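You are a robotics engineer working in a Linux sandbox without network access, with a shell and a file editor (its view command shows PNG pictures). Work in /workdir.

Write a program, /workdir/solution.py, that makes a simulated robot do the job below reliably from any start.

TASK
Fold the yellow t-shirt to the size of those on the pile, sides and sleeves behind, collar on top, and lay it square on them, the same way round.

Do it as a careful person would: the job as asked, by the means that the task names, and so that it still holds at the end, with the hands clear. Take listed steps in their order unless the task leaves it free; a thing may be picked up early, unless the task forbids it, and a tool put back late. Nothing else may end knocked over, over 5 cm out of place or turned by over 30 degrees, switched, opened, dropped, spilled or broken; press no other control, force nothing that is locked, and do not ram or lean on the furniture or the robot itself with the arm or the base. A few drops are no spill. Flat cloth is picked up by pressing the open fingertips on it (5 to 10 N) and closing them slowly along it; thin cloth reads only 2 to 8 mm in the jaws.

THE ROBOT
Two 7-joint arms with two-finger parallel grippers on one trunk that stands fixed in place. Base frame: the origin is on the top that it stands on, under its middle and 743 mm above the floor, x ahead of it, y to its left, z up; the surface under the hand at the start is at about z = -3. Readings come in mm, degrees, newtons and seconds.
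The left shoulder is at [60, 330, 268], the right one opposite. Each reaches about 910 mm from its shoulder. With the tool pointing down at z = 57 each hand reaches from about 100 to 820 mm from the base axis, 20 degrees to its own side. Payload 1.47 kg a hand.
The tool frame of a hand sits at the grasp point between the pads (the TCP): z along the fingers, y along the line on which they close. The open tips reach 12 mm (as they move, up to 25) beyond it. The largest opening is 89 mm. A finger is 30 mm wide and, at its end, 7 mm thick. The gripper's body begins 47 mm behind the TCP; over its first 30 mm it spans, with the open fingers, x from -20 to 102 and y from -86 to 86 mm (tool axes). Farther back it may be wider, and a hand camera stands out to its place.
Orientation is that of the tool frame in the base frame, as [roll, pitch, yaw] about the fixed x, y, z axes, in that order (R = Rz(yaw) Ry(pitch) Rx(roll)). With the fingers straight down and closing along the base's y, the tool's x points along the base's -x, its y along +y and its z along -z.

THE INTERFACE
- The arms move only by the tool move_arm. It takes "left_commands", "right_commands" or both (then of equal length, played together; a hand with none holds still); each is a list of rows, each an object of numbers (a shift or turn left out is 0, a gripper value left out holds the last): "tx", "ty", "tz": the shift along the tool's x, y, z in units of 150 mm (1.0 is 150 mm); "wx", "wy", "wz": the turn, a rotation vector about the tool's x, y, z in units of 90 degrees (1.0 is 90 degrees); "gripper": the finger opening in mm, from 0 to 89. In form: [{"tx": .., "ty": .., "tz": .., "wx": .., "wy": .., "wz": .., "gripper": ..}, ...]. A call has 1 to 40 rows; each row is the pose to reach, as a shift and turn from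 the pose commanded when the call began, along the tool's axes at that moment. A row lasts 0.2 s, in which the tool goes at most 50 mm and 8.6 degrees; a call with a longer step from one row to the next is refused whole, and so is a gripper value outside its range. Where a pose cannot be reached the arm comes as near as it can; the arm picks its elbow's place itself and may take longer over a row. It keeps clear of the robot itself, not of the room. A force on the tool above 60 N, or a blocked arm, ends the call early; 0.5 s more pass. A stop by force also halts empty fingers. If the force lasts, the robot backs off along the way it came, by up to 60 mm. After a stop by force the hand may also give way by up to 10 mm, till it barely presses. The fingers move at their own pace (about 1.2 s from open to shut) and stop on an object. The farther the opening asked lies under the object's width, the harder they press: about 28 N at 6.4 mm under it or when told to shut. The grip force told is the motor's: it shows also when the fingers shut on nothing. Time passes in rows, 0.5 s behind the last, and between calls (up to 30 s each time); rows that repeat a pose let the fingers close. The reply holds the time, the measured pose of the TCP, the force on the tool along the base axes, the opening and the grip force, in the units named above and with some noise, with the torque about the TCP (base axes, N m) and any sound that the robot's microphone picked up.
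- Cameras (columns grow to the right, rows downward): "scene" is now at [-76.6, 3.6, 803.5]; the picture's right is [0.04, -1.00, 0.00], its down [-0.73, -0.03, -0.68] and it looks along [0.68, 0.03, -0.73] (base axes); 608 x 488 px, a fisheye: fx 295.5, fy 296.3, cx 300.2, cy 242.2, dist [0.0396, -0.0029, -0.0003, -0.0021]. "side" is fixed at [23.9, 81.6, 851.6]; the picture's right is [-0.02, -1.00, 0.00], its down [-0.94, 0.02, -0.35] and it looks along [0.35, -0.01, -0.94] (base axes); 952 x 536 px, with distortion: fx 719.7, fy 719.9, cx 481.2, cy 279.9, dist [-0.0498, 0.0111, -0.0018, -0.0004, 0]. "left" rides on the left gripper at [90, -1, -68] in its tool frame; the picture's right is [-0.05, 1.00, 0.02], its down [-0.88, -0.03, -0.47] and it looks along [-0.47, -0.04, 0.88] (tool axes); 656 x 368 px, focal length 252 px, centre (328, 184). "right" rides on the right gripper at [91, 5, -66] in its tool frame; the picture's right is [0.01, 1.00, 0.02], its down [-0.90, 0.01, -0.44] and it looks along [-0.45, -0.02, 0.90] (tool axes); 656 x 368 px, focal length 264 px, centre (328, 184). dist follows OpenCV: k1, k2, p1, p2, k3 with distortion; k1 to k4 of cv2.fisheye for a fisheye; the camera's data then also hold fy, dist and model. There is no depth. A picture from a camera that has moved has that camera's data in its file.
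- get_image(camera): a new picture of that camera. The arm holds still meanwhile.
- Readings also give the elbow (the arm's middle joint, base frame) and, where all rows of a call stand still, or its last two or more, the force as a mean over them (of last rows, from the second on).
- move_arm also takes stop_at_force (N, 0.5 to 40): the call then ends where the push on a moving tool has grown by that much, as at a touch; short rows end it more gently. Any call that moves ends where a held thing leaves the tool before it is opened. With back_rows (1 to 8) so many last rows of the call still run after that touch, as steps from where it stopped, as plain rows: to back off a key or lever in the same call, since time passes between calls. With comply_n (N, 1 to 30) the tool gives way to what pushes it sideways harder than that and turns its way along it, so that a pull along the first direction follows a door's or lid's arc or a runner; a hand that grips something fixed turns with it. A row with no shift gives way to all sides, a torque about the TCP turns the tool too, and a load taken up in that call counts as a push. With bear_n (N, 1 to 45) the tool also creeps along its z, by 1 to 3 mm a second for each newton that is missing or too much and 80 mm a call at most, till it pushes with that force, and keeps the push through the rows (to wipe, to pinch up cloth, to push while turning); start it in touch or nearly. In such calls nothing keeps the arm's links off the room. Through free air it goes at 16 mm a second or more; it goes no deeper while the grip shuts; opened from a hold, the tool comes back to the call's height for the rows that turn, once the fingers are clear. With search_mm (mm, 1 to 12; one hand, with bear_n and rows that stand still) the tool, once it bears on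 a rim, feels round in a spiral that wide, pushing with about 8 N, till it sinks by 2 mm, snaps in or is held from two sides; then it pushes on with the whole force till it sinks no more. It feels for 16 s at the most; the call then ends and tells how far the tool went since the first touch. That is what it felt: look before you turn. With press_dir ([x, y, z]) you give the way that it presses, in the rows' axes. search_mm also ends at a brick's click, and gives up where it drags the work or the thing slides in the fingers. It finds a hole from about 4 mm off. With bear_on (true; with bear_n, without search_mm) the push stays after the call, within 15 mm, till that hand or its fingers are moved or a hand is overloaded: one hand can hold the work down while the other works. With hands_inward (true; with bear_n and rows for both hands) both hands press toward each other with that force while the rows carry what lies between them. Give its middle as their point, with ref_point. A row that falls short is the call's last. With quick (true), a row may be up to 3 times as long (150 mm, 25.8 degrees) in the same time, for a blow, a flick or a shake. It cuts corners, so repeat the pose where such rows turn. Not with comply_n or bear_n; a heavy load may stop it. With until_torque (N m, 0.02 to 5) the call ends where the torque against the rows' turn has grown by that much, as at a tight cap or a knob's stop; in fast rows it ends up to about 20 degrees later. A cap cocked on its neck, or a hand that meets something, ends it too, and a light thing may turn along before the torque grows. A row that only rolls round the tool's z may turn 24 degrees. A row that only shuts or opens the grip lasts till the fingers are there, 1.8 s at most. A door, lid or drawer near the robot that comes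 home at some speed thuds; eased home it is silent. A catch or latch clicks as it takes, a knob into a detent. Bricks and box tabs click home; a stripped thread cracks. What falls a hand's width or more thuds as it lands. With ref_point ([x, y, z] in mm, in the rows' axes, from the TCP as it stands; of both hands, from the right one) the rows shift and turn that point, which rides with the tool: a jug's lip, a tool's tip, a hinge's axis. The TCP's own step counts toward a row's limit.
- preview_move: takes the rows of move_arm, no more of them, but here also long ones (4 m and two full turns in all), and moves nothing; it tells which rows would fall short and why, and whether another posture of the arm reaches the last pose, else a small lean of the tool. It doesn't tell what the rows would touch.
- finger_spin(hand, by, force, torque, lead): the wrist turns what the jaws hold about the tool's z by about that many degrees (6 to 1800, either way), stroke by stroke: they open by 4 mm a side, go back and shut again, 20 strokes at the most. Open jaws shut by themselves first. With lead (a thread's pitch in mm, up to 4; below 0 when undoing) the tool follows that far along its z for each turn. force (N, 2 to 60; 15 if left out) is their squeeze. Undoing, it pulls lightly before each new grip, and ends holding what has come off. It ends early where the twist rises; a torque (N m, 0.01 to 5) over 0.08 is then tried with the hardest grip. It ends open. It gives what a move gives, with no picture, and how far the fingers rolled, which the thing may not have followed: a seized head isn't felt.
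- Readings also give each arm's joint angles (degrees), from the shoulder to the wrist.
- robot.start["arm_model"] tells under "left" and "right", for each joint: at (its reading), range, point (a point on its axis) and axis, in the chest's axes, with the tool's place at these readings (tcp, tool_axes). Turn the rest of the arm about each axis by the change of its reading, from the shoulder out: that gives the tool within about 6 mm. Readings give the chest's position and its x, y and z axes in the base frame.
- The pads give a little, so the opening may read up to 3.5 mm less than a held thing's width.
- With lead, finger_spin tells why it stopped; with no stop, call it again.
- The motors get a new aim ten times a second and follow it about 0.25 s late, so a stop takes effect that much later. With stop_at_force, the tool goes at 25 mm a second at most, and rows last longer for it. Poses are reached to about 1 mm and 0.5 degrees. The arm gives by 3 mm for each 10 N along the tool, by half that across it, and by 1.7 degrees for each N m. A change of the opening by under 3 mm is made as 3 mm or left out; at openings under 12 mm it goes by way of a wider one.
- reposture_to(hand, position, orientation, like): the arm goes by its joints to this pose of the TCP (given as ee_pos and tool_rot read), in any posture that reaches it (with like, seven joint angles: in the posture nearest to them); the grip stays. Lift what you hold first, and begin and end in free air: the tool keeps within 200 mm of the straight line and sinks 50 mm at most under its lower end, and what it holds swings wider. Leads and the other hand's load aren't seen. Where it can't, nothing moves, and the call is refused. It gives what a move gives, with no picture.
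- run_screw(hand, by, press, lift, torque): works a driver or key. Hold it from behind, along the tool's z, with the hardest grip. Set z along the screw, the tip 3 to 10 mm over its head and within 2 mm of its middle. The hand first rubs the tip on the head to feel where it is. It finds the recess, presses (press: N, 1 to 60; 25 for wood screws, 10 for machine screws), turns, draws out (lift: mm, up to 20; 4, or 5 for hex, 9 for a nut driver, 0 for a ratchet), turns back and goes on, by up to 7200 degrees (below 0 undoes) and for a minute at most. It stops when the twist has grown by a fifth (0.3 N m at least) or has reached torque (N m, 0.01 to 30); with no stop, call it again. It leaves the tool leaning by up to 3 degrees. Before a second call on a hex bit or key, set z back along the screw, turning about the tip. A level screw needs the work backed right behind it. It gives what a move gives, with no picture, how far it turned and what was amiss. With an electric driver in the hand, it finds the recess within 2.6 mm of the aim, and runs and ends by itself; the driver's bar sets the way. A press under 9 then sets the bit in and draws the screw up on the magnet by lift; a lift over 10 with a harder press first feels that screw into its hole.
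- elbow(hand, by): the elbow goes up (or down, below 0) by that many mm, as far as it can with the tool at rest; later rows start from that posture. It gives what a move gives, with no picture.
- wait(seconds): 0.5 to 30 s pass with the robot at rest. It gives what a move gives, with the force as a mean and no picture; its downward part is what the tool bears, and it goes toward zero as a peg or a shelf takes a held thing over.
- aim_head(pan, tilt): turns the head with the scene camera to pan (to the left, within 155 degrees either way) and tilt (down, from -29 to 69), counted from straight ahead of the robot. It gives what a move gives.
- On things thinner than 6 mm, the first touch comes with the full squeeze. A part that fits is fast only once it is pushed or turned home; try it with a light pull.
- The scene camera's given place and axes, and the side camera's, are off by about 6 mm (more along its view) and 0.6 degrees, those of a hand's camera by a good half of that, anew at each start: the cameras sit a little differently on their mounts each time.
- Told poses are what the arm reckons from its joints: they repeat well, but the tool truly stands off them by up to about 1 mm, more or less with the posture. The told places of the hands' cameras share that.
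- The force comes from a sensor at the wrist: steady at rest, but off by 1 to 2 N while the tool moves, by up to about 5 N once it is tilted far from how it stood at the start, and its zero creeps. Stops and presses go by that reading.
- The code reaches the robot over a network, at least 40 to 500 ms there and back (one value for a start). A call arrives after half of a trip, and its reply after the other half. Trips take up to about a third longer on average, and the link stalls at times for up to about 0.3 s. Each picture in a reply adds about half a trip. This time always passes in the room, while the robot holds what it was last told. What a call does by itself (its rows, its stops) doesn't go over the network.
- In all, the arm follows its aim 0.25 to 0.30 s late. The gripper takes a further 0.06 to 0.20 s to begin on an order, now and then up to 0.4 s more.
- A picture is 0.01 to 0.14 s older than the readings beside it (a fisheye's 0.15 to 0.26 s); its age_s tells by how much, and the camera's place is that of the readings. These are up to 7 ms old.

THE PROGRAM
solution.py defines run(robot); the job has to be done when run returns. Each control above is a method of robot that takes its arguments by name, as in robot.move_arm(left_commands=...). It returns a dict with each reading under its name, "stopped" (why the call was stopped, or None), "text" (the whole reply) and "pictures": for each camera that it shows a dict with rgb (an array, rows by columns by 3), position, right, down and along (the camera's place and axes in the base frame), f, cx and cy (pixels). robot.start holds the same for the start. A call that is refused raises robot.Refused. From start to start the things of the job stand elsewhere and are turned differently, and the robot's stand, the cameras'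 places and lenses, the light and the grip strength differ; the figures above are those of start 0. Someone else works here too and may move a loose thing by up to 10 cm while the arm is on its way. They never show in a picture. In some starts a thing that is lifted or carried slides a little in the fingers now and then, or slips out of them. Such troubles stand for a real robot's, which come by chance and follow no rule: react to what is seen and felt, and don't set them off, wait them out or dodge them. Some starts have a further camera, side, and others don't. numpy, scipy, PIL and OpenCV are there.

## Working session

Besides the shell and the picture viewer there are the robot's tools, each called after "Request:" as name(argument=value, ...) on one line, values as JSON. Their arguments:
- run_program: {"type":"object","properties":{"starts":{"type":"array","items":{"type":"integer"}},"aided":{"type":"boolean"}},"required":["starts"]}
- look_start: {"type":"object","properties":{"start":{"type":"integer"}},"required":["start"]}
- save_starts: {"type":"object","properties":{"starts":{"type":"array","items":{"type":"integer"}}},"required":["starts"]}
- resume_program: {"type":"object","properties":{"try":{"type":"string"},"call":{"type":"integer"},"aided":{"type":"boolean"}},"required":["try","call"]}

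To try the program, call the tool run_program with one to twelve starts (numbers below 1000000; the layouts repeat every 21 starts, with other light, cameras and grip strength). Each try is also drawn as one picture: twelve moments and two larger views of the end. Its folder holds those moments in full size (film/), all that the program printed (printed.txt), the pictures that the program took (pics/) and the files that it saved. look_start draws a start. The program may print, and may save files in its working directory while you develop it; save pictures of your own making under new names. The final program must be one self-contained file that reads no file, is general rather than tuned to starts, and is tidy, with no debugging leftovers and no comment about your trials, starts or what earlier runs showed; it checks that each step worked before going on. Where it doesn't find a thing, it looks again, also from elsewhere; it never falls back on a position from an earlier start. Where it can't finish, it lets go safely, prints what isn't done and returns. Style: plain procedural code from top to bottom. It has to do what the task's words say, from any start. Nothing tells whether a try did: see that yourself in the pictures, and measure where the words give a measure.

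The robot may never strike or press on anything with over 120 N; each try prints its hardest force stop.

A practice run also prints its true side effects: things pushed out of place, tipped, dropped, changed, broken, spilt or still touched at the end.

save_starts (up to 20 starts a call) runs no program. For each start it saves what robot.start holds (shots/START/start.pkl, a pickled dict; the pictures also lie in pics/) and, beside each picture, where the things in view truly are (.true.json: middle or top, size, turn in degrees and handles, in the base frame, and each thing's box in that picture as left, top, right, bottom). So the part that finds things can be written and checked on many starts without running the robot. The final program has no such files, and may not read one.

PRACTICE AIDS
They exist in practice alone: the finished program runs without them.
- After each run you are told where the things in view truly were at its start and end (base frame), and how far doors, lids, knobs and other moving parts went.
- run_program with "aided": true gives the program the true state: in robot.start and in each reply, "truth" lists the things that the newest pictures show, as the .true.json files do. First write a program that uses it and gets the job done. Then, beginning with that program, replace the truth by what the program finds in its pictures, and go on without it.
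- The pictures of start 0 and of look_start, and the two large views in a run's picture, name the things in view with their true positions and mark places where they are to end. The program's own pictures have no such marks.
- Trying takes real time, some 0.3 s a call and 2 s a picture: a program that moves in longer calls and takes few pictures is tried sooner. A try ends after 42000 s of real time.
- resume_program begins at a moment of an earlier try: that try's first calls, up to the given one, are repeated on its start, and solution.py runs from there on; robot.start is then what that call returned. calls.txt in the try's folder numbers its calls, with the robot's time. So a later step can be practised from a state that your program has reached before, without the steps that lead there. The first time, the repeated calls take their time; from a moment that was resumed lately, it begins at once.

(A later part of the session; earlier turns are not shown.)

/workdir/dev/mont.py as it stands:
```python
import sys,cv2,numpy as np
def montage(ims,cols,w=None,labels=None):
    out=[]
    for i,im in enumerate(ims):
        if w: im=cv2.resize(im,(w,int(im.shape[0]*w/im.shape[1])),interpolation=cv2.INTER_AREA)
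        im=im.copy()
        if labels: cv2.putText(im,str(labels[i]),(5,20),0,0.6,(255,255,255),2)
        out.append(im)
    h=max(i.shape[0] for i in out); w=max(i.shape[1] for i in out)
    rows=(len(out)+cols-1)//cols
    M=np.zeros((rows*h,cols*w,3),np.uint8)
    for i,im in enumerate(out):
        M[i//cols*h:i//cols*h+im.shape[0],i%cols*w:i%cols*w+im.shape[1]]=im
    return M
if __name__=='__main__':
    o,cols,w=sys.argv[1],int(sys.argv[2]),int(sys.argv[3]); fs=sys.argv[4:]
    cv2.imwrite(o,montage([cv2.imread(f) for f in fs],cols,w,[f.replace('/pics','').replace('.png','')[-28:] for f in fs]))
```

View /workdir/dev/m1.png

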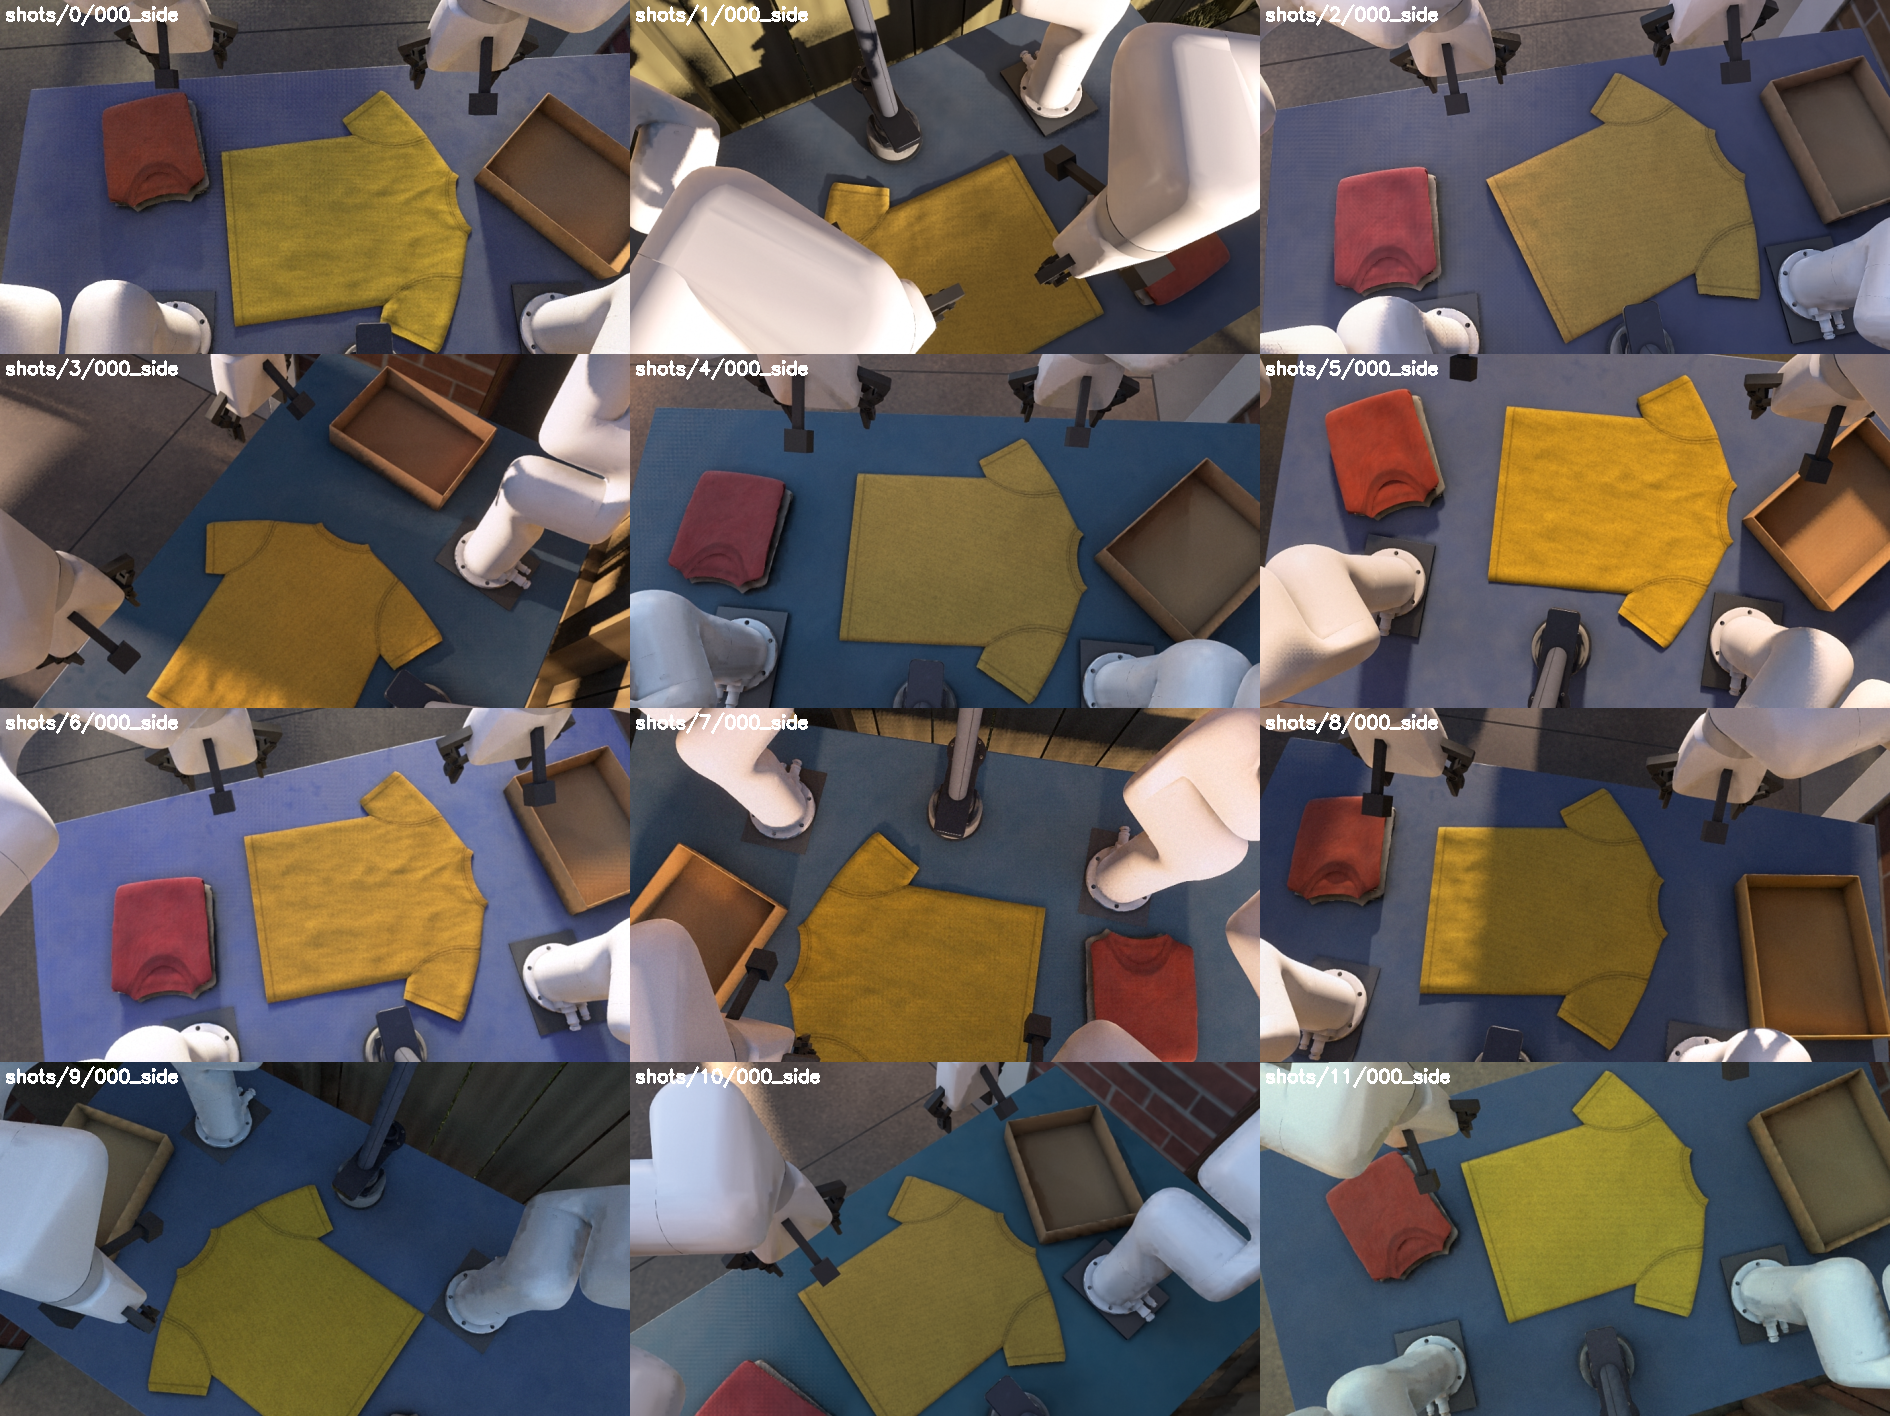

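View /workdir/dev/m2.png

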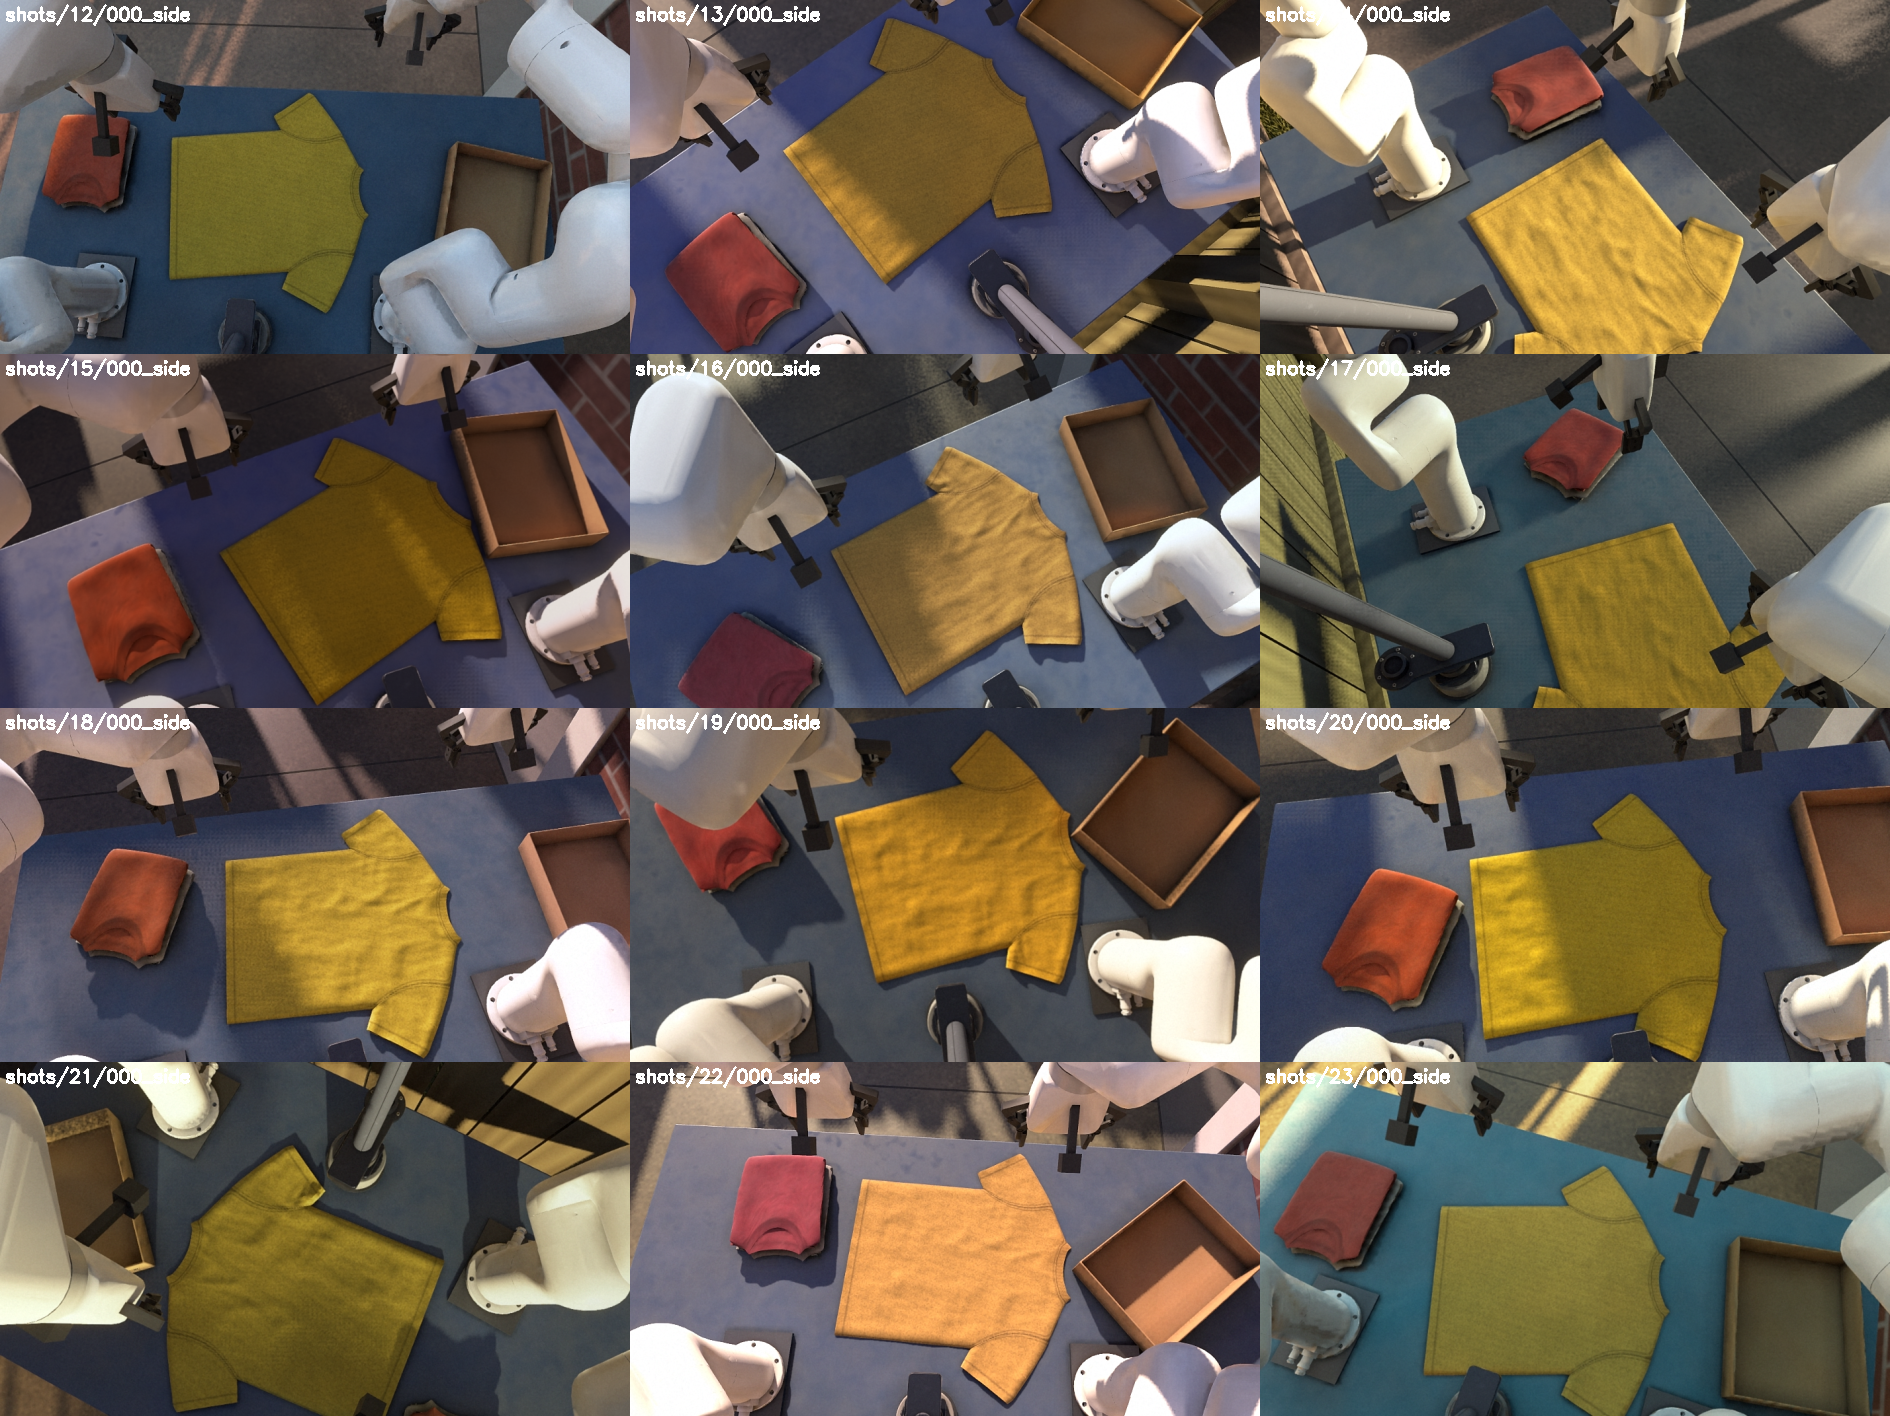

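```bash
cd /workdir; python3 -c "
import json,pickle,numpy as np
for s in range(40):
    t={x['name']:x for x in json.load(open(f'shots/{s}/pics/000_scene.true.json'))['things']}
    d=pickle.load(open(f'shots/{s}/start.pkl','rb'))
    print(s, list(d['pictures']), d['pictures']['scene']['position'], d['head pan, tilt'], d['pictures']['scene']['rgb'].shape, d['pictures']['scene']['f'], d['pictures']['scene'].get('model'), d['pictures']['side']['position'])
    for n,x in t.items():
        if 'own_corners' in x: print('    ',n,x['centre'],np.array(x['own_corners'])[:,:2].tolist(),x['neck'],x['top_z'])
        else: print('    ',n,x['centre'],x['size'],x['yaw'],x['foot_top_z'])
"
```

```text
0 ['scene', 'right', 'left', 'side'] [-76.6   3.6 803.5] [2.4, 47.3] (488, 608, 3) 295.5 fisheye [ 23.9  81.6 851.6]
     yellow t-shirt [273.0, 17.0, -1.0] [[81.0, 227.0], [411.0, 267.0], [537.0, -67.0], [36.0, -126.0]] [297.0, -184.0, -2.0] 7.0
     folded red t-shirt [411.0, 396.0, 28.0] [189.0, 229.0, 21.0] 103.0 [17.0, 38.0]
     folded grey t-shirt [401.0, 384.0, 7.0] [189.0, 229.0, 21.0] 100.0 [-6.0, 19.0]
     shallow box [323.0, -403.0, 27.0] [220.0, 290.0, 60.0] 136.0 [-3.0, 57.0]
1 ['scene', 'right', 'left', 'side'] [-77.7 -10.9 803. ] [-7.5, 47.7] (488, 608, 3) 279.3 fisheye [ 401.7 -127.1  823.1]
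     yellow t-shirt [294.0, -56.0, -6.0] [[141.0, 185.0], [473.0, 166.0], [539.0, -185.0], [35.0, -155.0]] [282.0, -258.0, -7.0] -1.0
     folded red t-shirt [400.0, 322.0, 23.0] [189.0, 229.0, 21.0] 91.0 [12.0, 33.0]
     folded grey t-shirt [388.0, 317.0, 2.0] [189.0, 229.0, 21.0] 89.0 [-11.0, 14.0]
     shallow box [294.0, -457.0, 22.0] [220.0, 290.0, 60.0] 39.0 [-8.0, 52.0]
2 ['scene', 'right', 'left', 'side'] [-108.4  -26.6  776.7] [-27.3, 68.8] (488, 608, 3) 302.7 fisheye [ 37.2 111.  837.1]
     yellow t-shirt [266.0, -44.0, -3.0] [[34.0, 122.0], [350.0, 228.0], [541.0, -73.0], [63.0, -233.0]] [330.0, -237.0, -3.0] 4.0
     folded red t-shirt [276.0, 415.0, 26.0] [189.0, 229.0, 21.0] 90.0 [16.0, 37.0]
     folded grey t-shirt [266.0, 413.0, 5.0] [189.0, 229.0, 21.0] 87.0 [-7.0, 18.0]
3 ['scene', 'right', 'left', 'side'] [-78.5  12.7 802. ] [8.9, 48.3] (488, 608, 3) 271.2 fisheye [ 90.5 152.8 874.7]
     yellow t-shirt [279.0, 13.0, 0.0] [[73.0, 211.0], [401.0, 271.0], [547.0, -54.0], [51.0, -145.0]] [315.0, -186.0, 0.0] 6.0
     folded red t-shirt [306.0, 454.0, 29.0] [189.0, 229.0, 21.0] 129.0 [19.0, 40.0]
     folded grey t-shirt [302.0, 448.0, 8.0] [189.0, 229.0, 21.0] 127.0 [-4.0, 21.0]
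     shallow box [339.0, -472.0, 28.0] [220.0, 290.0, 60.0] 90.0 [-2.0, 58.0]
4 ['scene', 'right', 'left', 'side'] [-100.1  -26.2  782.5] [-23.6, 63.4] (488, 608, 3) 272.0 fisheye [ 30.7 -25.  830.1]
     yellow t-shirt [279.0, -59.0, -6.0] [[101.0, 164.0], [434.0, 181.0], [537.0, -161.0], [33.0, -186.0]] [289.0, -261.0, -6.0] 0.0
     folded red t-shirt [289.0, 400.0, 23.0] [189.0, 229.0, 21.0] 86.0 [13.0, 33.0]
     folded grey t-shirt [278.0, 403.0, 2.0] [189.0, 229.0, 21.0] 83.0 [-11.0, 14.0]
     shallow box [322.0, -472.0, 22.0] [220.0, 290.0, 60.0] 45.0 [-8.0, 52.0]
5 ['scene', 'right', 'left', 'side'] [-111.6  -32.1  776.7] [-33.6, 68.8] (488, 608, 3) 306.4 fisheye [149.8 -34.9 904.6]
     yellow t-shirt [276.0, -64.0, -5.0] [[93.0, 155.0], [425.0, 180.0], [536.0, -159.0], [33.0, -196.0]] [291.0, -266.0, -5.0] 2.0
     shallow box [321.0, -473.0, 23.0] [220.0, 290.0, 60.0] 50.0 [-7.0, 53.0]
     folded red t-shirt [292.0, 389.0, 24.0] [189.0, 229.0, 21.0] 116.0 [14.0, 34.0]
     folded grey t-shirt [284.0, 381.0, 3.0] [189.0, 229.0, 21.0] 114.0 [-9.0, 15.0]
6 ['scene', 'right', 'left', 'side'] [-110.    29.6  776.7] [30.6, 68.8] (488, 608, 3) 291.4 fisheye [ 72.3 116.1 862.7]
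     yellow t-shirt [289.0, -36.0, 0.0] [[133.0, 202.0], [465.0, 188.0], [536.0, -161.0], [32.0, -140.0]] [281.0, -239.0, 0.0] 6.0
     folded red t-shirt [289.0, 369.0, 29.0] [189.0, 229.0, 21.0] 83.0 [19.0, 39.0]
     folded grey t-shirt [279.0, 372.0, 8.0] [189.0, 229.0, 21.0] 81.0 [-4.0, 20.0]
     shallow box [324.0, -490.0, 28.0] [220.0, 290.0, 60.0] 98.0 [-2.0, 58.0]
7 ['scene', 'right', 'left', 'side'] [-103.   -10.9  776.7] [-10.9, 68.8] (488, 608, 3) 269.0 fisheye [314.   27.3 867.5]
     yellow t-shirt [323.0, -20.0, 2.0] [[145.0, 204.0], [478.0, 219.0], [580.0, -123.0], [76.0, -146.0]] [332.0, -223.0, 1.0] 7.0
     shallow box [351.0, -418.0, 29.0] [220.0, 290.0, 60.0] 71.0 [-1.0, 59.0]
     folded red t-shirt [267.0, 391.0, 30.0] [189.0, 229.0, 21.0] 100.0 [20.0, 41.0]
     folded grey t-shirt [255.0, 382.0, 9.0] [189.0, 229.0, 21.0] 97.0 [-3.0, 22.0]
8 ['scene', 'right', 'left', 'side'] [-103.7   14.3  776.7] [14.3, 68.8] (488, 608, 3) 272.6 fisheye [  34.5 -100.9  857.1]
     yellow t-shirt [314.0, -21.0, 0.0] [[111.0, 180.0], [439.0, 235.0], [581.0, -93.0], [84.0, -176.0]] [347.0, -221.0, 0.0] 6.0
     folded red t-shirt [354.0, 407.0, 29.0] [189.0, 229.0, 21.0] 101.0 [19.0, 39.0]
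     folded grey t-shirt [343.0, 395.0, 8.0] [189.0, 229.0, 21.0] 98.0 [-4.0, 20.0]
     shallow box [291.0, -496.0, 28.0] [220.0, 290.0, 60.0] 99.0 [-2.0, 58.0]
9 ['scene', 'right', 'left', 'side'] [-102.8    9.8  776.7] [9.7, 68.8] (488, 608, 3) 298.3 fisheye [385.3 161.4 910.7]
     yellow t-shirt [316.0, 33.0, 2.0] [[146.0, 262.0], [479.0, 267.0], [570.0, -78.0], [66.0, -86.0]] [320.0, -170.0, 1.0] 8.0
     folded red t-shirt [417.0, 418.0, 31.0] [189.0, 229.0, 21.0] 98.0 [20.0, 41.0]
     folded grey t-shirt [408.0, 413.0, 9.0] [189.0, 229.0, 21.0] 95.0 [-3.0, 22.0]
     shallow box [343.0, -441.0, 29.0] [220.0, 290.0, 60.0] 106.0 [-1.0, 59.0]
10 ['scene', 'right', 'left', 'side'] [-104.   -15.5  776.7] [-15.6, 68.8] (488, 608, 3) 301.8 fisheye [ 65.8 100.7 837. ]
     yellow t-shirt [286.0, -53.0, -5.0] [[132.0, 188.0], [465.0, 170.0], [532.0, -181.0], [28.0, -153.0]] [275.0, -255.0, -5.0] 1.0
     shallow box [297.0, -446.0, 23.0] [220.0, 290.0, 60.0] 62.0 [-7.0, 53.0]
     folded red t-shirt [283.0, 357.0, 24.0] [189.0, 229.0, 21.0] 105.0 [14.0, 35.0]
     folded grey t-shirt [274.0, 347.0, 3.0] [189.0, 229.0, 21.0] 102.0 [-9.0, 16.0]
11 ['scene', 'right', 'left', 'side'] [-80.7   3.7 797.7] [2.6, 51.4] (488, 608, 3) 284.5 fisheye [175.4   2.5 905.6]
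     yellow t-shirt [296.0, -49.0, -2.0] [[112.0, 169.0], [444.0, 195.0], [557.0, -144.0], [54.0, -183.0]] [312.0, -251.0, -2.0] 4.0
     folded red t-shirt [364.0, 346.0, 27.0] [189.0, 229.0, 21.0] 110.0 [17.0, 37.0]
     folded grey t-shirt [356.0, 334.0, 6.0] [189.0, 229.0, 21.0] 107.0 [-6.0, 18.0]
     shallow box [273.0, -520.0, 26.0] [220.0, 290.0, 60.0] 101.0 [-4.0, 56.0]
12 ['scene', 'right', 'left', 'side'] [-94.   33.7 791.3] [27.0, 56.1] (488, 608, 3) 284.1 fisheye [ 108.9 -136.3  925.1]
     yellow t-shirt [297.0, -25.0, -4.0] [[99.0, 181.0], [429.0, 228.0], [563.0, -103.0], [63.0, -174.0]] [325.0, -225.0, -5.0] 2.0
     folded red t-shirt [353.0, 407.0, 25.0] [189.0, 229.0, 21.0] 90.0 [14.0, 35.0]
     folded grey t-shirt [343.0, 406.0, 3.0] [189.0, 229.0, 21.0] 88.0 [-9.0, 16.0]
     shallow box [287.0, -521.0, 23.0] [220.0, 290.0, 60.0] 81.0 [-7.0, 53.0]
13 ['scene', 'right', 'left', 'side'] [-100.8   -5.   777.7] [-4.8, 67.8] (488, 608, 3) 289.5 fisheye [121.3  50.4 888.6]
     yellow t-shirt [309.0, -56.0, -5.0] [[133.0, 168.0], [466.0, 182.0], [566.0, -160.0], [62.0, -182.0]] [318.0, -259.0, -5.0] 1.0
     folded red t-shirt [302.0, 391.0, 24.0] [189.0, 229.0, 21.0] 96.0 [14.0, 34.0]
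     folded grey t-shirt [291.0, 382.0, 3.0] [189.0, 229.0, 21.0] 94.0 [-10.0, 15.0]
     shallow box [287.0, -497.0, 23.0] [220.0, 290.0, 60.0] 106.0 [-7.0, 53.0]
14 ['scene', 'right', 'left', 'side'] [-96.3 -16.5 782.9] [-14.5, 63.0] (488, 608, 3) 283.3 fisheye [  80.6 -202.1  848.4]
     yellow t-shirt [279.0, -27.0, -5.0] [[100.0, 196.0], [433.0, 214.0], [537.0, -128.0], [33.0, -154.0]] [290.0, -229.0, -6.0] 1.0
     folded red t-shirt [385.0, 376.0, 24.0] [189.0, 229.0, 21.0] 87.0 [13.0, 34.0]
     folded grey t-shirt [375.0, 379.0, 3.0] [189.0, 229.0, 21.0] 84.0 [-10.0, 15.0]
     shallow box [309.0, -480.0, 23.0] [220.0, 290.0, 60.0] 75.0 [-7.0, 53.0]
15 ['scene', 'right', 'left', 'side'] [-80.   20.  802.1] [14.0, 48.3] (488, 608, 3) 297.6 fisheye [ 23.4 160.5 831.9]
     yellow t-shirt [294.0, -41.0, -1.0] [[66.0, 131.0], [384.0, 230.0], [569.0, -75.0], [87.0, -225.0]] [354.0, -234.0, -2.0] 4.0
     folded red t-shirt [310.0, 405.0, 28.0] [189.0, 229.0, 21.0] 101.0 [17.0, 38.0]
     folded grey t-shirt [298.0, 396.0, 7.0] [189.0, 229.0, 21.0] 99.0 [-6.0, 19.0]
     shallow box [351.0, -393.0, 27.0] [220.0, 290.0, 60.0] 81.0 [-3.0, 57.0]
16 ['scene', 'right', 'left', 'side'] [-84.3  27.8 799.4] [20.2, 50.2] (488, 608, 3) 304.6 fisheye [ 71.5  59.8 883.4]
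     yellow t-shirt [297.0, -78.0, -1.0] [[129.0, 154.0], [462.0, 155.0], [549.0, -191.0], [45.0, -193.0]] [298.0, -280.0, -2.0] 7.0
     folded red t-shirt [303.0, 389.0, 28.0] [189.0, 229.0, 21.0] 120.0 [17.0, 38.0]
     folded grey t-shirt [298.0, 384.0, 7.0] [189.0, 229.0, 21.0] 117.0 [-6.0, 19.0]
     shallow box [293.0, -497.0, 27.0] [220.0, 290.0, 60.0] 74.0 [-3.0, 57.0]
17 ['scene', 'right', 'left', 'side'] [-89.  -36.3 798.1] [-27.1, 51.1] (488, 608, 3) 295.0 fisheye [ 122.  -284.8  831.9]
     yellow t-shirt [328.0, -70.0, -4.0] [[169.0, 167.0], [502.0, 156.0], [577.0, -193.0], [72.0, -177.0]] [322.0, -273.0, -5.0] 1.0
     shallow box [361.0, -454.0, 24.0] [220.0, 290.0, 60.0] 120.0 [-6.0, 54.0]
     folded red t-shirt [366.0, 409.0, 25.0] [189.0, 229.0, 21.0] 125.0 [14.0, 35.0]
     folded grey t-shirt [361.0, 404.0, 4.0] [189.0, 229.0, 21.0] 123.0 [-9.0, 16.0]
18 ['scene', 'right', 'left', 'side'] [-116.5  -38.4  776.7] [-41.4, 68.8] (488, 608, 3) 280.4 fisheye [-21.4  42.1 870.1]
     yellow t-shirt [298.0, -67.0, -4.0] [[168.0, 187.0], [497.0, 138.0], [531.0, -218.0], [32.0, -143.0]] [268.0, -267.0, -5.0] 1.0
     folded red t-shirt [436.0, 327.0, 25.0] [189.0, 229.0, 21.0] 64.0 [14.0, 35.0]
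     folded grey t-shirt [426.0, 326.0, 4.0] [189.0, 229.0, 21.0] 61.0 [-9.0, 16.0]
     shallow box [222.0, -563.0, 24.0] [220.0, 290.0, 60.0] 85.0 [-6.0, 54.0]
19 ['scene', 'right', 'left', 'side'] [-100.1    1.2  778.1] [1.2, 67.4] (488, 608, 3) 281.8 fisheye [171.6 -11.4 893.6]
     yellow t-shirt [280.0, -68.0, -1.0] [[84.0, 139.0], [414.0, 184.0], [545.0, -148.0], [45.0, -215.0]] [307.0, -269.0, -2.0] 6.0
     shallow box [330.0, -453.0, 27.0] [220.0, 290.0, 60.0] 41.0 [-3.0, 57.0]
     folded red t-shirt [416.0, 399.0, 28.0] [189.0, 229.0, 21.0] 115.0 [18.0, 38.0]
     folded grey t-shirt [409.0, 392.0, 7.0] [189.0, 229.0, 21.0] 112.0 [-6.0, 19.0]
20 ['scene', 'right', 'left', 'side'] [-103.8  -14.4  776.7] [-14.3, 68.8] (488, 608, 3) 283.5 fisheye [ 26.   65.2 837.3]
     yellow t-shirt [276.0, -1.0, 0.0] [[107.0, 229.0], [440.0, 233.0], [530.0, -112.0], [25.0, -118.0]] [279.0, -203.0, 0.0] 6.0
     folded red t-shirt [304.0, 371.0, 29.0] [189.0, 229.0, 21.0] 63.0 [19.0, 39.0]
     folded grey t-shirt [295.0, 367.0, 8.0] [189.0, 229.0, 21.0] 61.0 [-4.0, 20.0]
     shallow box [304.0, -511.0, 28.0] [220.0, 290.0, 60.0] 85.0 [-2.0, 58.0]
21 ['scene', 'right', 'left', 'side'] [-88.3  -1.  788.6] [-0.7, 58.3] (488, 608, 3) 286.7 fisheye [279.4  46.5 861.3]
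     yellow t-shirt [273.0, 17.0, -1.0] [[81.0, 227.0], [411.0, 267.0], [537.0, -67.0], [36.0, -126.0]] [297.0, -184.0, -2.0] 7.0
     folded red t-shirt [411.0, 396.0, 28.0] [189.0, 229.0, 21.0] 103.0 [17.0, 38.0]
     folded grey t-shirt [401.0, 384.0, 7.0] [189.0, 229.0, 21.0] 100.0 [-6.0, 19.0]
     shallow box [323.0, -403.0, 27.0] [220.0, 290.0, 60.0] 136.0 [-3.0, 57.0]
22 ['scene', 'right', 'left', 'side'] [-101.  -38.  787.] [-32.7, 59.6] (488, 608, 3) 278.4 fisheye [ 49.5 -49.9 853.2]
     yellow t-shirt [294.0, -56.0, -6.0] [[141.0, 185.0], [473.0, 166.0], [539.0, -185.0], [35.0, -155.0]] [282.0, -258.0, -7.0] -1.0
     folded red t-shirt [400.0, 322.0, 23.0] [189.0, 229.0, 21.0] 91.0 [12.0, 33.0]
     folded grey t-shirt [388.0, 317.0, 2.0] [189.0, 229.0, 21.0] 89.0 [-11.0, 14.0]
     shallow box [294.0, -457.0, 22.0] [220.0, 290.0, 60.0] 39.0 [-8.0, 52.0]
23 ['scene', 'right', 'left', 'side'] [-94.  -40.1 795. ] [-31.2, 53.3] (488, 608, 3) 298.9 fisheye [  49.4 -140.1  846.7]
     yellow t-shirt [266.0, -44.0, -3.0] [[34.0, 122.0], [350.0, 228.0], [541.0, -73.0], [63.0, -233.0]] [330.0, -237.0, -3.0] 4.0
     shallow box [323.0, -478.0, 25.0] [220.0, 290.0, 60.0] 99.0 [-5.0, 55.0]
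     folded red t-shirt [276.0, 415.0, 26.0] [189.0, 229.0, 21.0] 90.0 [16.0, 37.0]
     folded grey t-shirt [266.0, 413.0, 5.0] [189.0, 229.0, 21.0] 87.0 [-7.0, 18.0]
24 ['scene', 'right', 'left', 'side'] [-89.5 -36.7 797.7] [-27.5, 51.4] (488, 608, 3) 275.2 fisheye [-135.9  -42.1 1151.1]
     yellow t-shirt [279.0, 13.0, 0.0] [[73.0, 211.0], [401.0, 271.0], [547.0, -54.0], [51.0, -145.0]] [315.0, -186.0, 0.0] 6.0
     folded red t-shirt [306.0, 454.0, 29.0] [189.0, 229.0, 21.0] 129.0 [19.0, 40.0]
     folded grey t-shirt [302.0, 448.0, 8.0] [189.0, 229.0, 21.0] 127.0 [-4.0, 21.0]
     shallow box [339.0, -472.0, 28.0] [220.0, 290.0, 60.0] 90.0 [-2.0, 58.0]
25 ['scene', 'right', 'left', 'side'] [-105.5  -19.9  776.7] [-20.0, 68.8] (488, 608, 3) 292.8 fisheye [ 27.6  94.8 824.3]
     yellow t-shirt [279.0, -59.0, -6.0] [[101.0, 164.0], [434.0, 181.0], [537.0, -161.0], [33.0, -186.0]] [289.0, -261.0, -6.0] 0.0
     folded red t-shirt [289.0, 400.0, 23.0] [189.0, 229.0, 21.0] 86.0 [13.0, 33.0]
     folded grey t-shirt [278.0, 403.0, 2.0] [189.0, 229.0, 21.0] 83.0 [-11.0, 14.0]
     shallow box [322.0, -472.0, 22.0] [220.0, 290.0, 60.0] 45.0 [-8.0, 52.0]
26 ['scene', 'right', 'left', 'side'] [-92.   33.8 793.3] [26.4, 54.6] (488, 608, 3) 289.0 fisheye [118.3  23.6 863.6]
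     yellow t-shirt [276.0, -64.0, -5.0] [[93.0, 155.0], [425.0, 180.0], [536.0, -159.0], [33.0, -196.0]] [291.0, -266.0, -5.0] 2.0
     shallow box [321.0, -473.0, 23.0] [220.0, 290.0, 60.0] 50.0 [-7.0, 53.0]
     folded red t-shirt [292.0, 389.0, 24.0] [189.0, 229.0, 21.0] 116.0 [14.0, 34.0]
     folded grey t-shirt [284.0, 381.0, 3.0] [189.0, 229.0, 21.0] 114.0 [-9.0, 15.0]
27 ['scene', 'right', 'left', 'side'] [-112.1  -32.9  776.7] [-34.5, 68.8] (488, 608, 3) 275.4 fisheye [ 427.5 -198.6  906.3]
     yellow t-shirt [289.0, -36.0, 0.0] [[133.0, 202.0], [465.0, 188.0], [536.0, -161.0], [32.0, -140.0]] [281.0, -239.0, 0.0] 6.0
     folded red t-shirt [289.0, 369.0, 29.0] [189.0, 229.0, 21.0] 83.0 [19.0, 39.0]
     shallow box [324.0, -490.0, 28.0] [220.0, 290.0, 60.0] 98.0 [-2.0, 58.0]
     folded grey t-shirt [279.0, 372.0, 8.0] [189.0, 229.0, 21.0] 81.0 [-4.0, 20.0]
28 ['scene', 'right', 'left', 'side'] [-106.4  -30.   779.3] [-29.3, 66.2] (488, 608, 3) 269.3 fisheye [420.8  22.3 888.3]
     yellow t-shirt [323.0, -20.0, 2.0] [[145.0, 204.0], [478.0, 219.0], [580.0, -123.0], [76.0, -146.0]] [332.0, -223.0, 1.0] 7.0
     folded red t-shirt [267.0, 391.0, 30.0] [189.0, 229.0, 21.0] 100.0 [20.0, 41.0]
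     folded grey t-shirt [255.0, 382.0, 9.0] [189.0, 229.0, 21.0] 97.0 [-3.0, 22.0]
     shallow box [351.0, -418.0, 29.0] [220.0, 290.0, 60.0] 71.0 [-1.0, 59.0]
29 ['scene', 'right', 'left', 'side'] [-103.7  -14.4  776.7] [-14.3, 68.8] (488, 608, 3) 289.5 fisheye [319.3  39.5 865.4]
     yellow t-shirt [314.0, -21.0, 0.0] [[111.0, 180.0], [439.0, 235.0], [581.0, -93.0], [84.0, -176.0]] [347.0, -221.0, 0.0] 6.0
     folded red t-shirt [354.0, 407.0, 29.0] [189.0, 229.0, 21.0] 101.0 [19.0, 39.0]
     folded grey t-shirt [343.0, 395.0, 8.0] [189.0, 229.0, 21.0] 98.0 [-4.0, 20.0]
30 ['scene', 'right', 'left', 'side'] [-115.4   37.3  776.7] [39.9, 68.8] (488, 608, 3) 262.6 fisheye [ 25.7 215.4 843.8]
     yellow t-shirt [316.0, 33.0, 2.0] [[146.0, 262.0], [479.0, 267.0], [570.0, -78.0], [66.0, -86.0]] [320.0, -170.0, 1.0] 8.0
     folded red t-shirt [417.0, 418.0, 31.0] [189.0, 229.0, 21.0] 98.0 [20.0, 41.0]
     folded grey t-shirt [408.0, 413.0, 9.0] [189.0, 229.0, 21.0] 95.0 [-3.0, 22.0]
31 ['scene', 'right', 'left', 'side'] [-103.7  -14.1  776.7] [-14.0, 68.8] (488, 608, 3) 279.8 fisheye [ 18.4 -48.9 846. ]
     yellow t-shirt [286.0, -53.0, -5.0] [[132.0, 188.0], [465.0, 170.0], [532.0, -181.0], [28.0, -153.0]] [275.0, -255.0, -5.0] 1.0
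     shallow box [297.0, -446.0, 23.0] [220.0, 290.0, 60.0] 62.0 [-7.0, 53.0]
     folded red t-shirt [283.0, 357.0, 24.0] [189.0, 229.0, 21.0] 105.0 [14.0, 35.0]
     folded grey t-shirt [274.0, 347.0, 3.0] [189.0, 229.0, 21.0] 102.0 [-9.0, 16.0]
32 ['scene', 'right', 'left', 'side'] [-102.    -2.5  776.7] [-2.5, 68.8] (488, 608, 3) 279.7 fisheye [241.5 -12.6 881.7]
     yellow t-shirt [296.0, -49.0, -2.0] [[112.0, 169.0], [444.0, 195.0], [557.0, -144.0], [54.0, -183.0]] [312.0, -251.0, -2.0] 4.0
     folded red t-shirt [364.0, 346.0, 27.0] [189.0, 229.0, 21.0] 110.0 [17.0, 37.0]
     folded grey t-shirt [356.0, 334.0, 6.0] [189.0, 229.0, 21.0] 107.0 [-6.0, 18.0]
     shallow box [273.0, -520.0, 26.0] [220.0, 290.0, 60.0] 101.0 [-4.0, 56.0]
33 ['scene', 'right', 'left', 'side'] [-103.    34.3  783.6] [31.1, 62.4] (488, 608, 3) 303.3 fisheye [ 81.  -72.5 867.3]
     yellow t-shirt [297.0, -25.0, -4.0] [[99.0, 181.0], [429.0, 228.0], [563.0, -103.0], [63.0, -174.0]] [325.0, -225.0, -5.0] 2.0
     folded red t-shirt [353.0, 407.0, 25.0] [189.0, 229.0, 21.0] 90.0 [14.0, 35.0]
     folded grey t-shirt [343.0, 406.0, 3.0] [189.0, 229.0, 21.0] 88.0 [-9.0, 16.0]
     shallow box [287.0, -521.0, 23.0] [220.0, 290.0, 60.0] 81.0 [-7.0, 53.0]
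34 ['scene', 'right', 'left', 'side'] [-87.7   6.3 789.6] [5.0, 57.5] (488, 608, 3) 304.0 fisheye [ 20.2 147.7 841.7]
     yellow t-shirt [309.0, -56.0, -5.0] [[133.0, 168.0], [466.0, 182.0], [566.0, -160.0], [62.0, -182.0]] [318.0, -259.0, -5.0] 1.0
     folded red t-shirt [302.0, 391.0, 24.0] [189.0, 229.0, 21.0] 96.0 [14.0, 34.0]
     folded grey t-shirt [291.0, 382.0, 3.0] [189.0, 229.0, 21.0] 94.0 [-10.0, 15.0]
     shallow box [287.0, -497.0, 23.0] [220.0, 290.0, 60.0] 106.0 [-7.0, 53.0]
35 ['scene', 'right', 'left', 'side'] [-93.8  24.1 787.4] [20.0, 59.3] (488, 608, 3) 286.3 fisheye [  -8.6 -140.2  850.1]
     yellow t-shirt [279.0, -27.0, -5.0] [[100.0, 196.0], [433.0, 214.0], [537.0, -128.0], [33.0, -154.0]] [290.0, -229.0, -6.0] 1.0
     folded red t-shirt [385.0, 376.0, 24.0] [189.0, 229.0, 21.0] 87.0 [13.0, 34.0]
     folded grey t-shirt [375.0, 379.0, 3.0] [189.0, 229.0, 21.0] 84.0 [-10.0, 15.0]
     shallow box [309.0, -480.0, 23.0] [220.0, 290.0, 60.0] 75.0 [-7.0, 53.0]
36 ['scene', 'right', 'left', 'side'] [-93.6 -44.  797.9] [-33.5, 51.2] (488, 608, 3) 288.0 fisheye [ 41.6 141.8 856.8]
     yellow t-shirt [294.0, -41.0, -1.0] [[66.0, 131.0], [384.0, 230.0], [569.0, -75.0], [87.0, -225.0]] [354.0, -234.0, -2.0] 4.0
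     folded red t-shirt [310.0, 405.0, 28.0] [189.0, 229.0, 21.0] 101.0 [17.0, 38.0]
     folded grey t-shirt [298.0, 396.0, 7.0] [189.0, 229.0, 21.0] 99.0 [-6.0, 19.0]
     shallow box [351.0, -393.0, 27.0] [220.0, 290.0, 60.0] 81.0 [-3.0, 57.0]
37 ['scene', 'right', 'left', 'side'] [-90.5  -2.7 786.5] [-2.2, 60.0] (488, 608, 3) 304.4 fisheye [312.7  25.7 867.3]
     yellow t-shirt [297.0, -78.0, -1.0] [[129.0, 154.0], [462.0, 155.0], [549.0, -191.0], [45.0, -193.0]] [298.0, -280.0, -2.0] 7.0
     shallow box [293.0, -497.0, 27.0] [220.0, 290.0, 60.0] 74.0 [-3.0, 57.0]
     folded red t-shirt [303.0, 389.0, 28.0] [189.0, 229.0, 21.0] 120.0 [17.0, 38.0]
     folded grey t-shirt [298.0, 384.0, 7.0] [189.0, 229.0, 21.0] 117.0 [-6.0, 19.0]
38 ['scene', 'right', 'left', 'side'] [-108.7  -27.1  776.7] [-27.8, 68.8] (488, 608, 3) 273.8 fisheye [ 41.7 -66.9 884.4]
     yellow t-shirt [328.0, -70.0, -4.0] [[169.0, 167.0], [502.0, 156.0], [577.0, -193.0], [72.0, -177.0]] [322.0, -273.0, -5.0] 1.0
     folded red t-shirt [366.0, 409.0, 25.0] [189.0, 229.0, 21.0] 125.0 [14.0, 35.0]
     folded grey t-shirt [361.0, 404.0, 4.0] [189.0, 229.0, 21.0] 123.0 [-9.0, 16.0]
     shallow box [361.0, -454.0, 24.0] [220.0, 290.0, 60.0] 120.0 [-6.0, 54.0]
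39 ['scene', 'right', 'left', 'side'] [-80.2  -2.3 798.4] [-1.7, 50.8] (488, 608, 3) 296.7 fisheye [377.2 -92.8 897.9]
     yellow t-shirt [298.0, -67.0, -4.0] [[168.0, 187.0], [497.0, 138.0], [531.0, -218.0], [32.0, -143.0]] [268.0, -267.0, -5.0] 1.0
     folded red t-shirt [436.0, 327.0, 25.0] [189.0, 229.0, 21.0] 64.0 [14.0, 35.0]
     folded grey t-shirt [426.0, 326.0, 4.0] [189.0, 229.0, 21.0] 61.0 [-9.0, 16.0]
     shallow box [222.0, -563.0, 24.0] [220.0, 290.0, 60.0] 85.0 [-6.0, 54.0]
```

```bash
cd /workdir; cat > dev/cam.py <<'E'
import numpy as np, cv2, json, pickle
def project(pic, P):
    P=np.asarray(P,float)
    d=P-np.asarray(pic['position'],float)
    x=d@np.asarray(pic['right']); y=d@np.asarray(pic['down']); z=d@np.asarray(pic['along'])
    f=pic['f']; fy=pic.get('fy',f); k=pic.get('dist')
    if pic.get('model')=='fisheye':
        r=np.hypot(x,y)+1e-9; t=np.arctan2(r,z)
        s=t*(1+k[0]*t**2+k[1]*t**4+k[2]*t**6+k[3]*t**8)/r
        a,b=x*s,y*s; ok=t<1.25
    else:
        ok=z>10; z=np.maximum(z,10); a,b=x/z,y/z
        if k is not None:
            r2=a*a+b*b; ok&=r2<1.5; s=1+k[0]*r2+k[1]*r2**2+k[4]*r2**3
            a,b=a*s+2*k[2]*a*b+k[3]*(r2+2*a*a), b*s+k[2]*(r2+2*b*b)+2*k[3]*a*b
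    return np.where(ok,f*a+pic['cx'],-1e4), np.where(ok,fy*b+pic['cy'],-1e4)
def top(pic,z,xr=(-100,700),yr=(-700,700),s=1.0):
    xs=np.arange(xr[1],xr[0],-1/s); ys=np.arange(yr[1],yr[0],-1/s)
    Y,X=np.meshgrid(ys,xs)
    u,v=project(pic,np.dstack([X,Y,np.full_like(X,z)]))
    return cv2.remap(np.ascontiguousarray(pic['rgb'][...,::-1]),u.astype('f4'),v.astype('f4'),cv2.INTER_CUBIC)
def grid(im,xr=(-100,700),yr=(-700,700),s=1.0,step=100):
    im=im.copy(); o=im.copy()
    for x in range(int(np.ceil(xr[0]/step))*step,xr[1]+1,step):
        r=int((xr[1]-x)*s); cv2.line(o,(0,r),(im.shape[1],r),(255,255,255),1)
    for y in range(int(np.ceil(yr[0]/step))*step,yr[1]+1,step):
        c=int((yr[1]-y)*s); cv2.line(o,(c,0),(c,im.shape[0]),(255,255,255),1)
    im=cv2.addWeighted(im,.75,o,.25,0)
    for x in range(int(np.ceil(xr[0]/step))*step,xr[1]+1,step): cv2.putText(im,str(x),(2,int((xr[1]-x)*s)-2),0,.4,(255,255,255),1)
    for y in range(int(np.ceil(yr[0]/step))*step,yr[1]+1,step): cv2.putText(im,str(y),(int((yr[1]-y)*s)+2,12),0,.4,(255,255,255),1)
    return im
def load(png):
    p=json.load(open(png[:-4]+'.json')); p['rgb']=cv2.imread(png)[...,::-1]
    return p
def start(s): return pickle.load(open(f'/workdir/shots/{s}/start.pkl','rb'))
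def truth(s):
    t={}
    for c in ['scene','left','right']:
        t.update({x['name']:x for x in json.load(open(f'/workdir/shots/{s}/pics/000_{c}.true.json'))['things']})
    return t
E
cd dev; python3 -c "
from cam import *
d=start(5); cv2.imwrite('a.png',np.vstack([grid(top(d['pictures'][c],-5)) for c in ['side','scene']]))
d=start(5); cv2.imwrite('b.png',grid(top(d['pictures']['side'],34,(130,460),(220,560),3),(130,460),(220,560),3,50))
"; cd ..;  python3 dev/mont.py dev/m1.png 4 480 $(for i in $(seq 1 12); do echo shots/$i/pics/000_scene.png; done)
```

```text
(no output)
```

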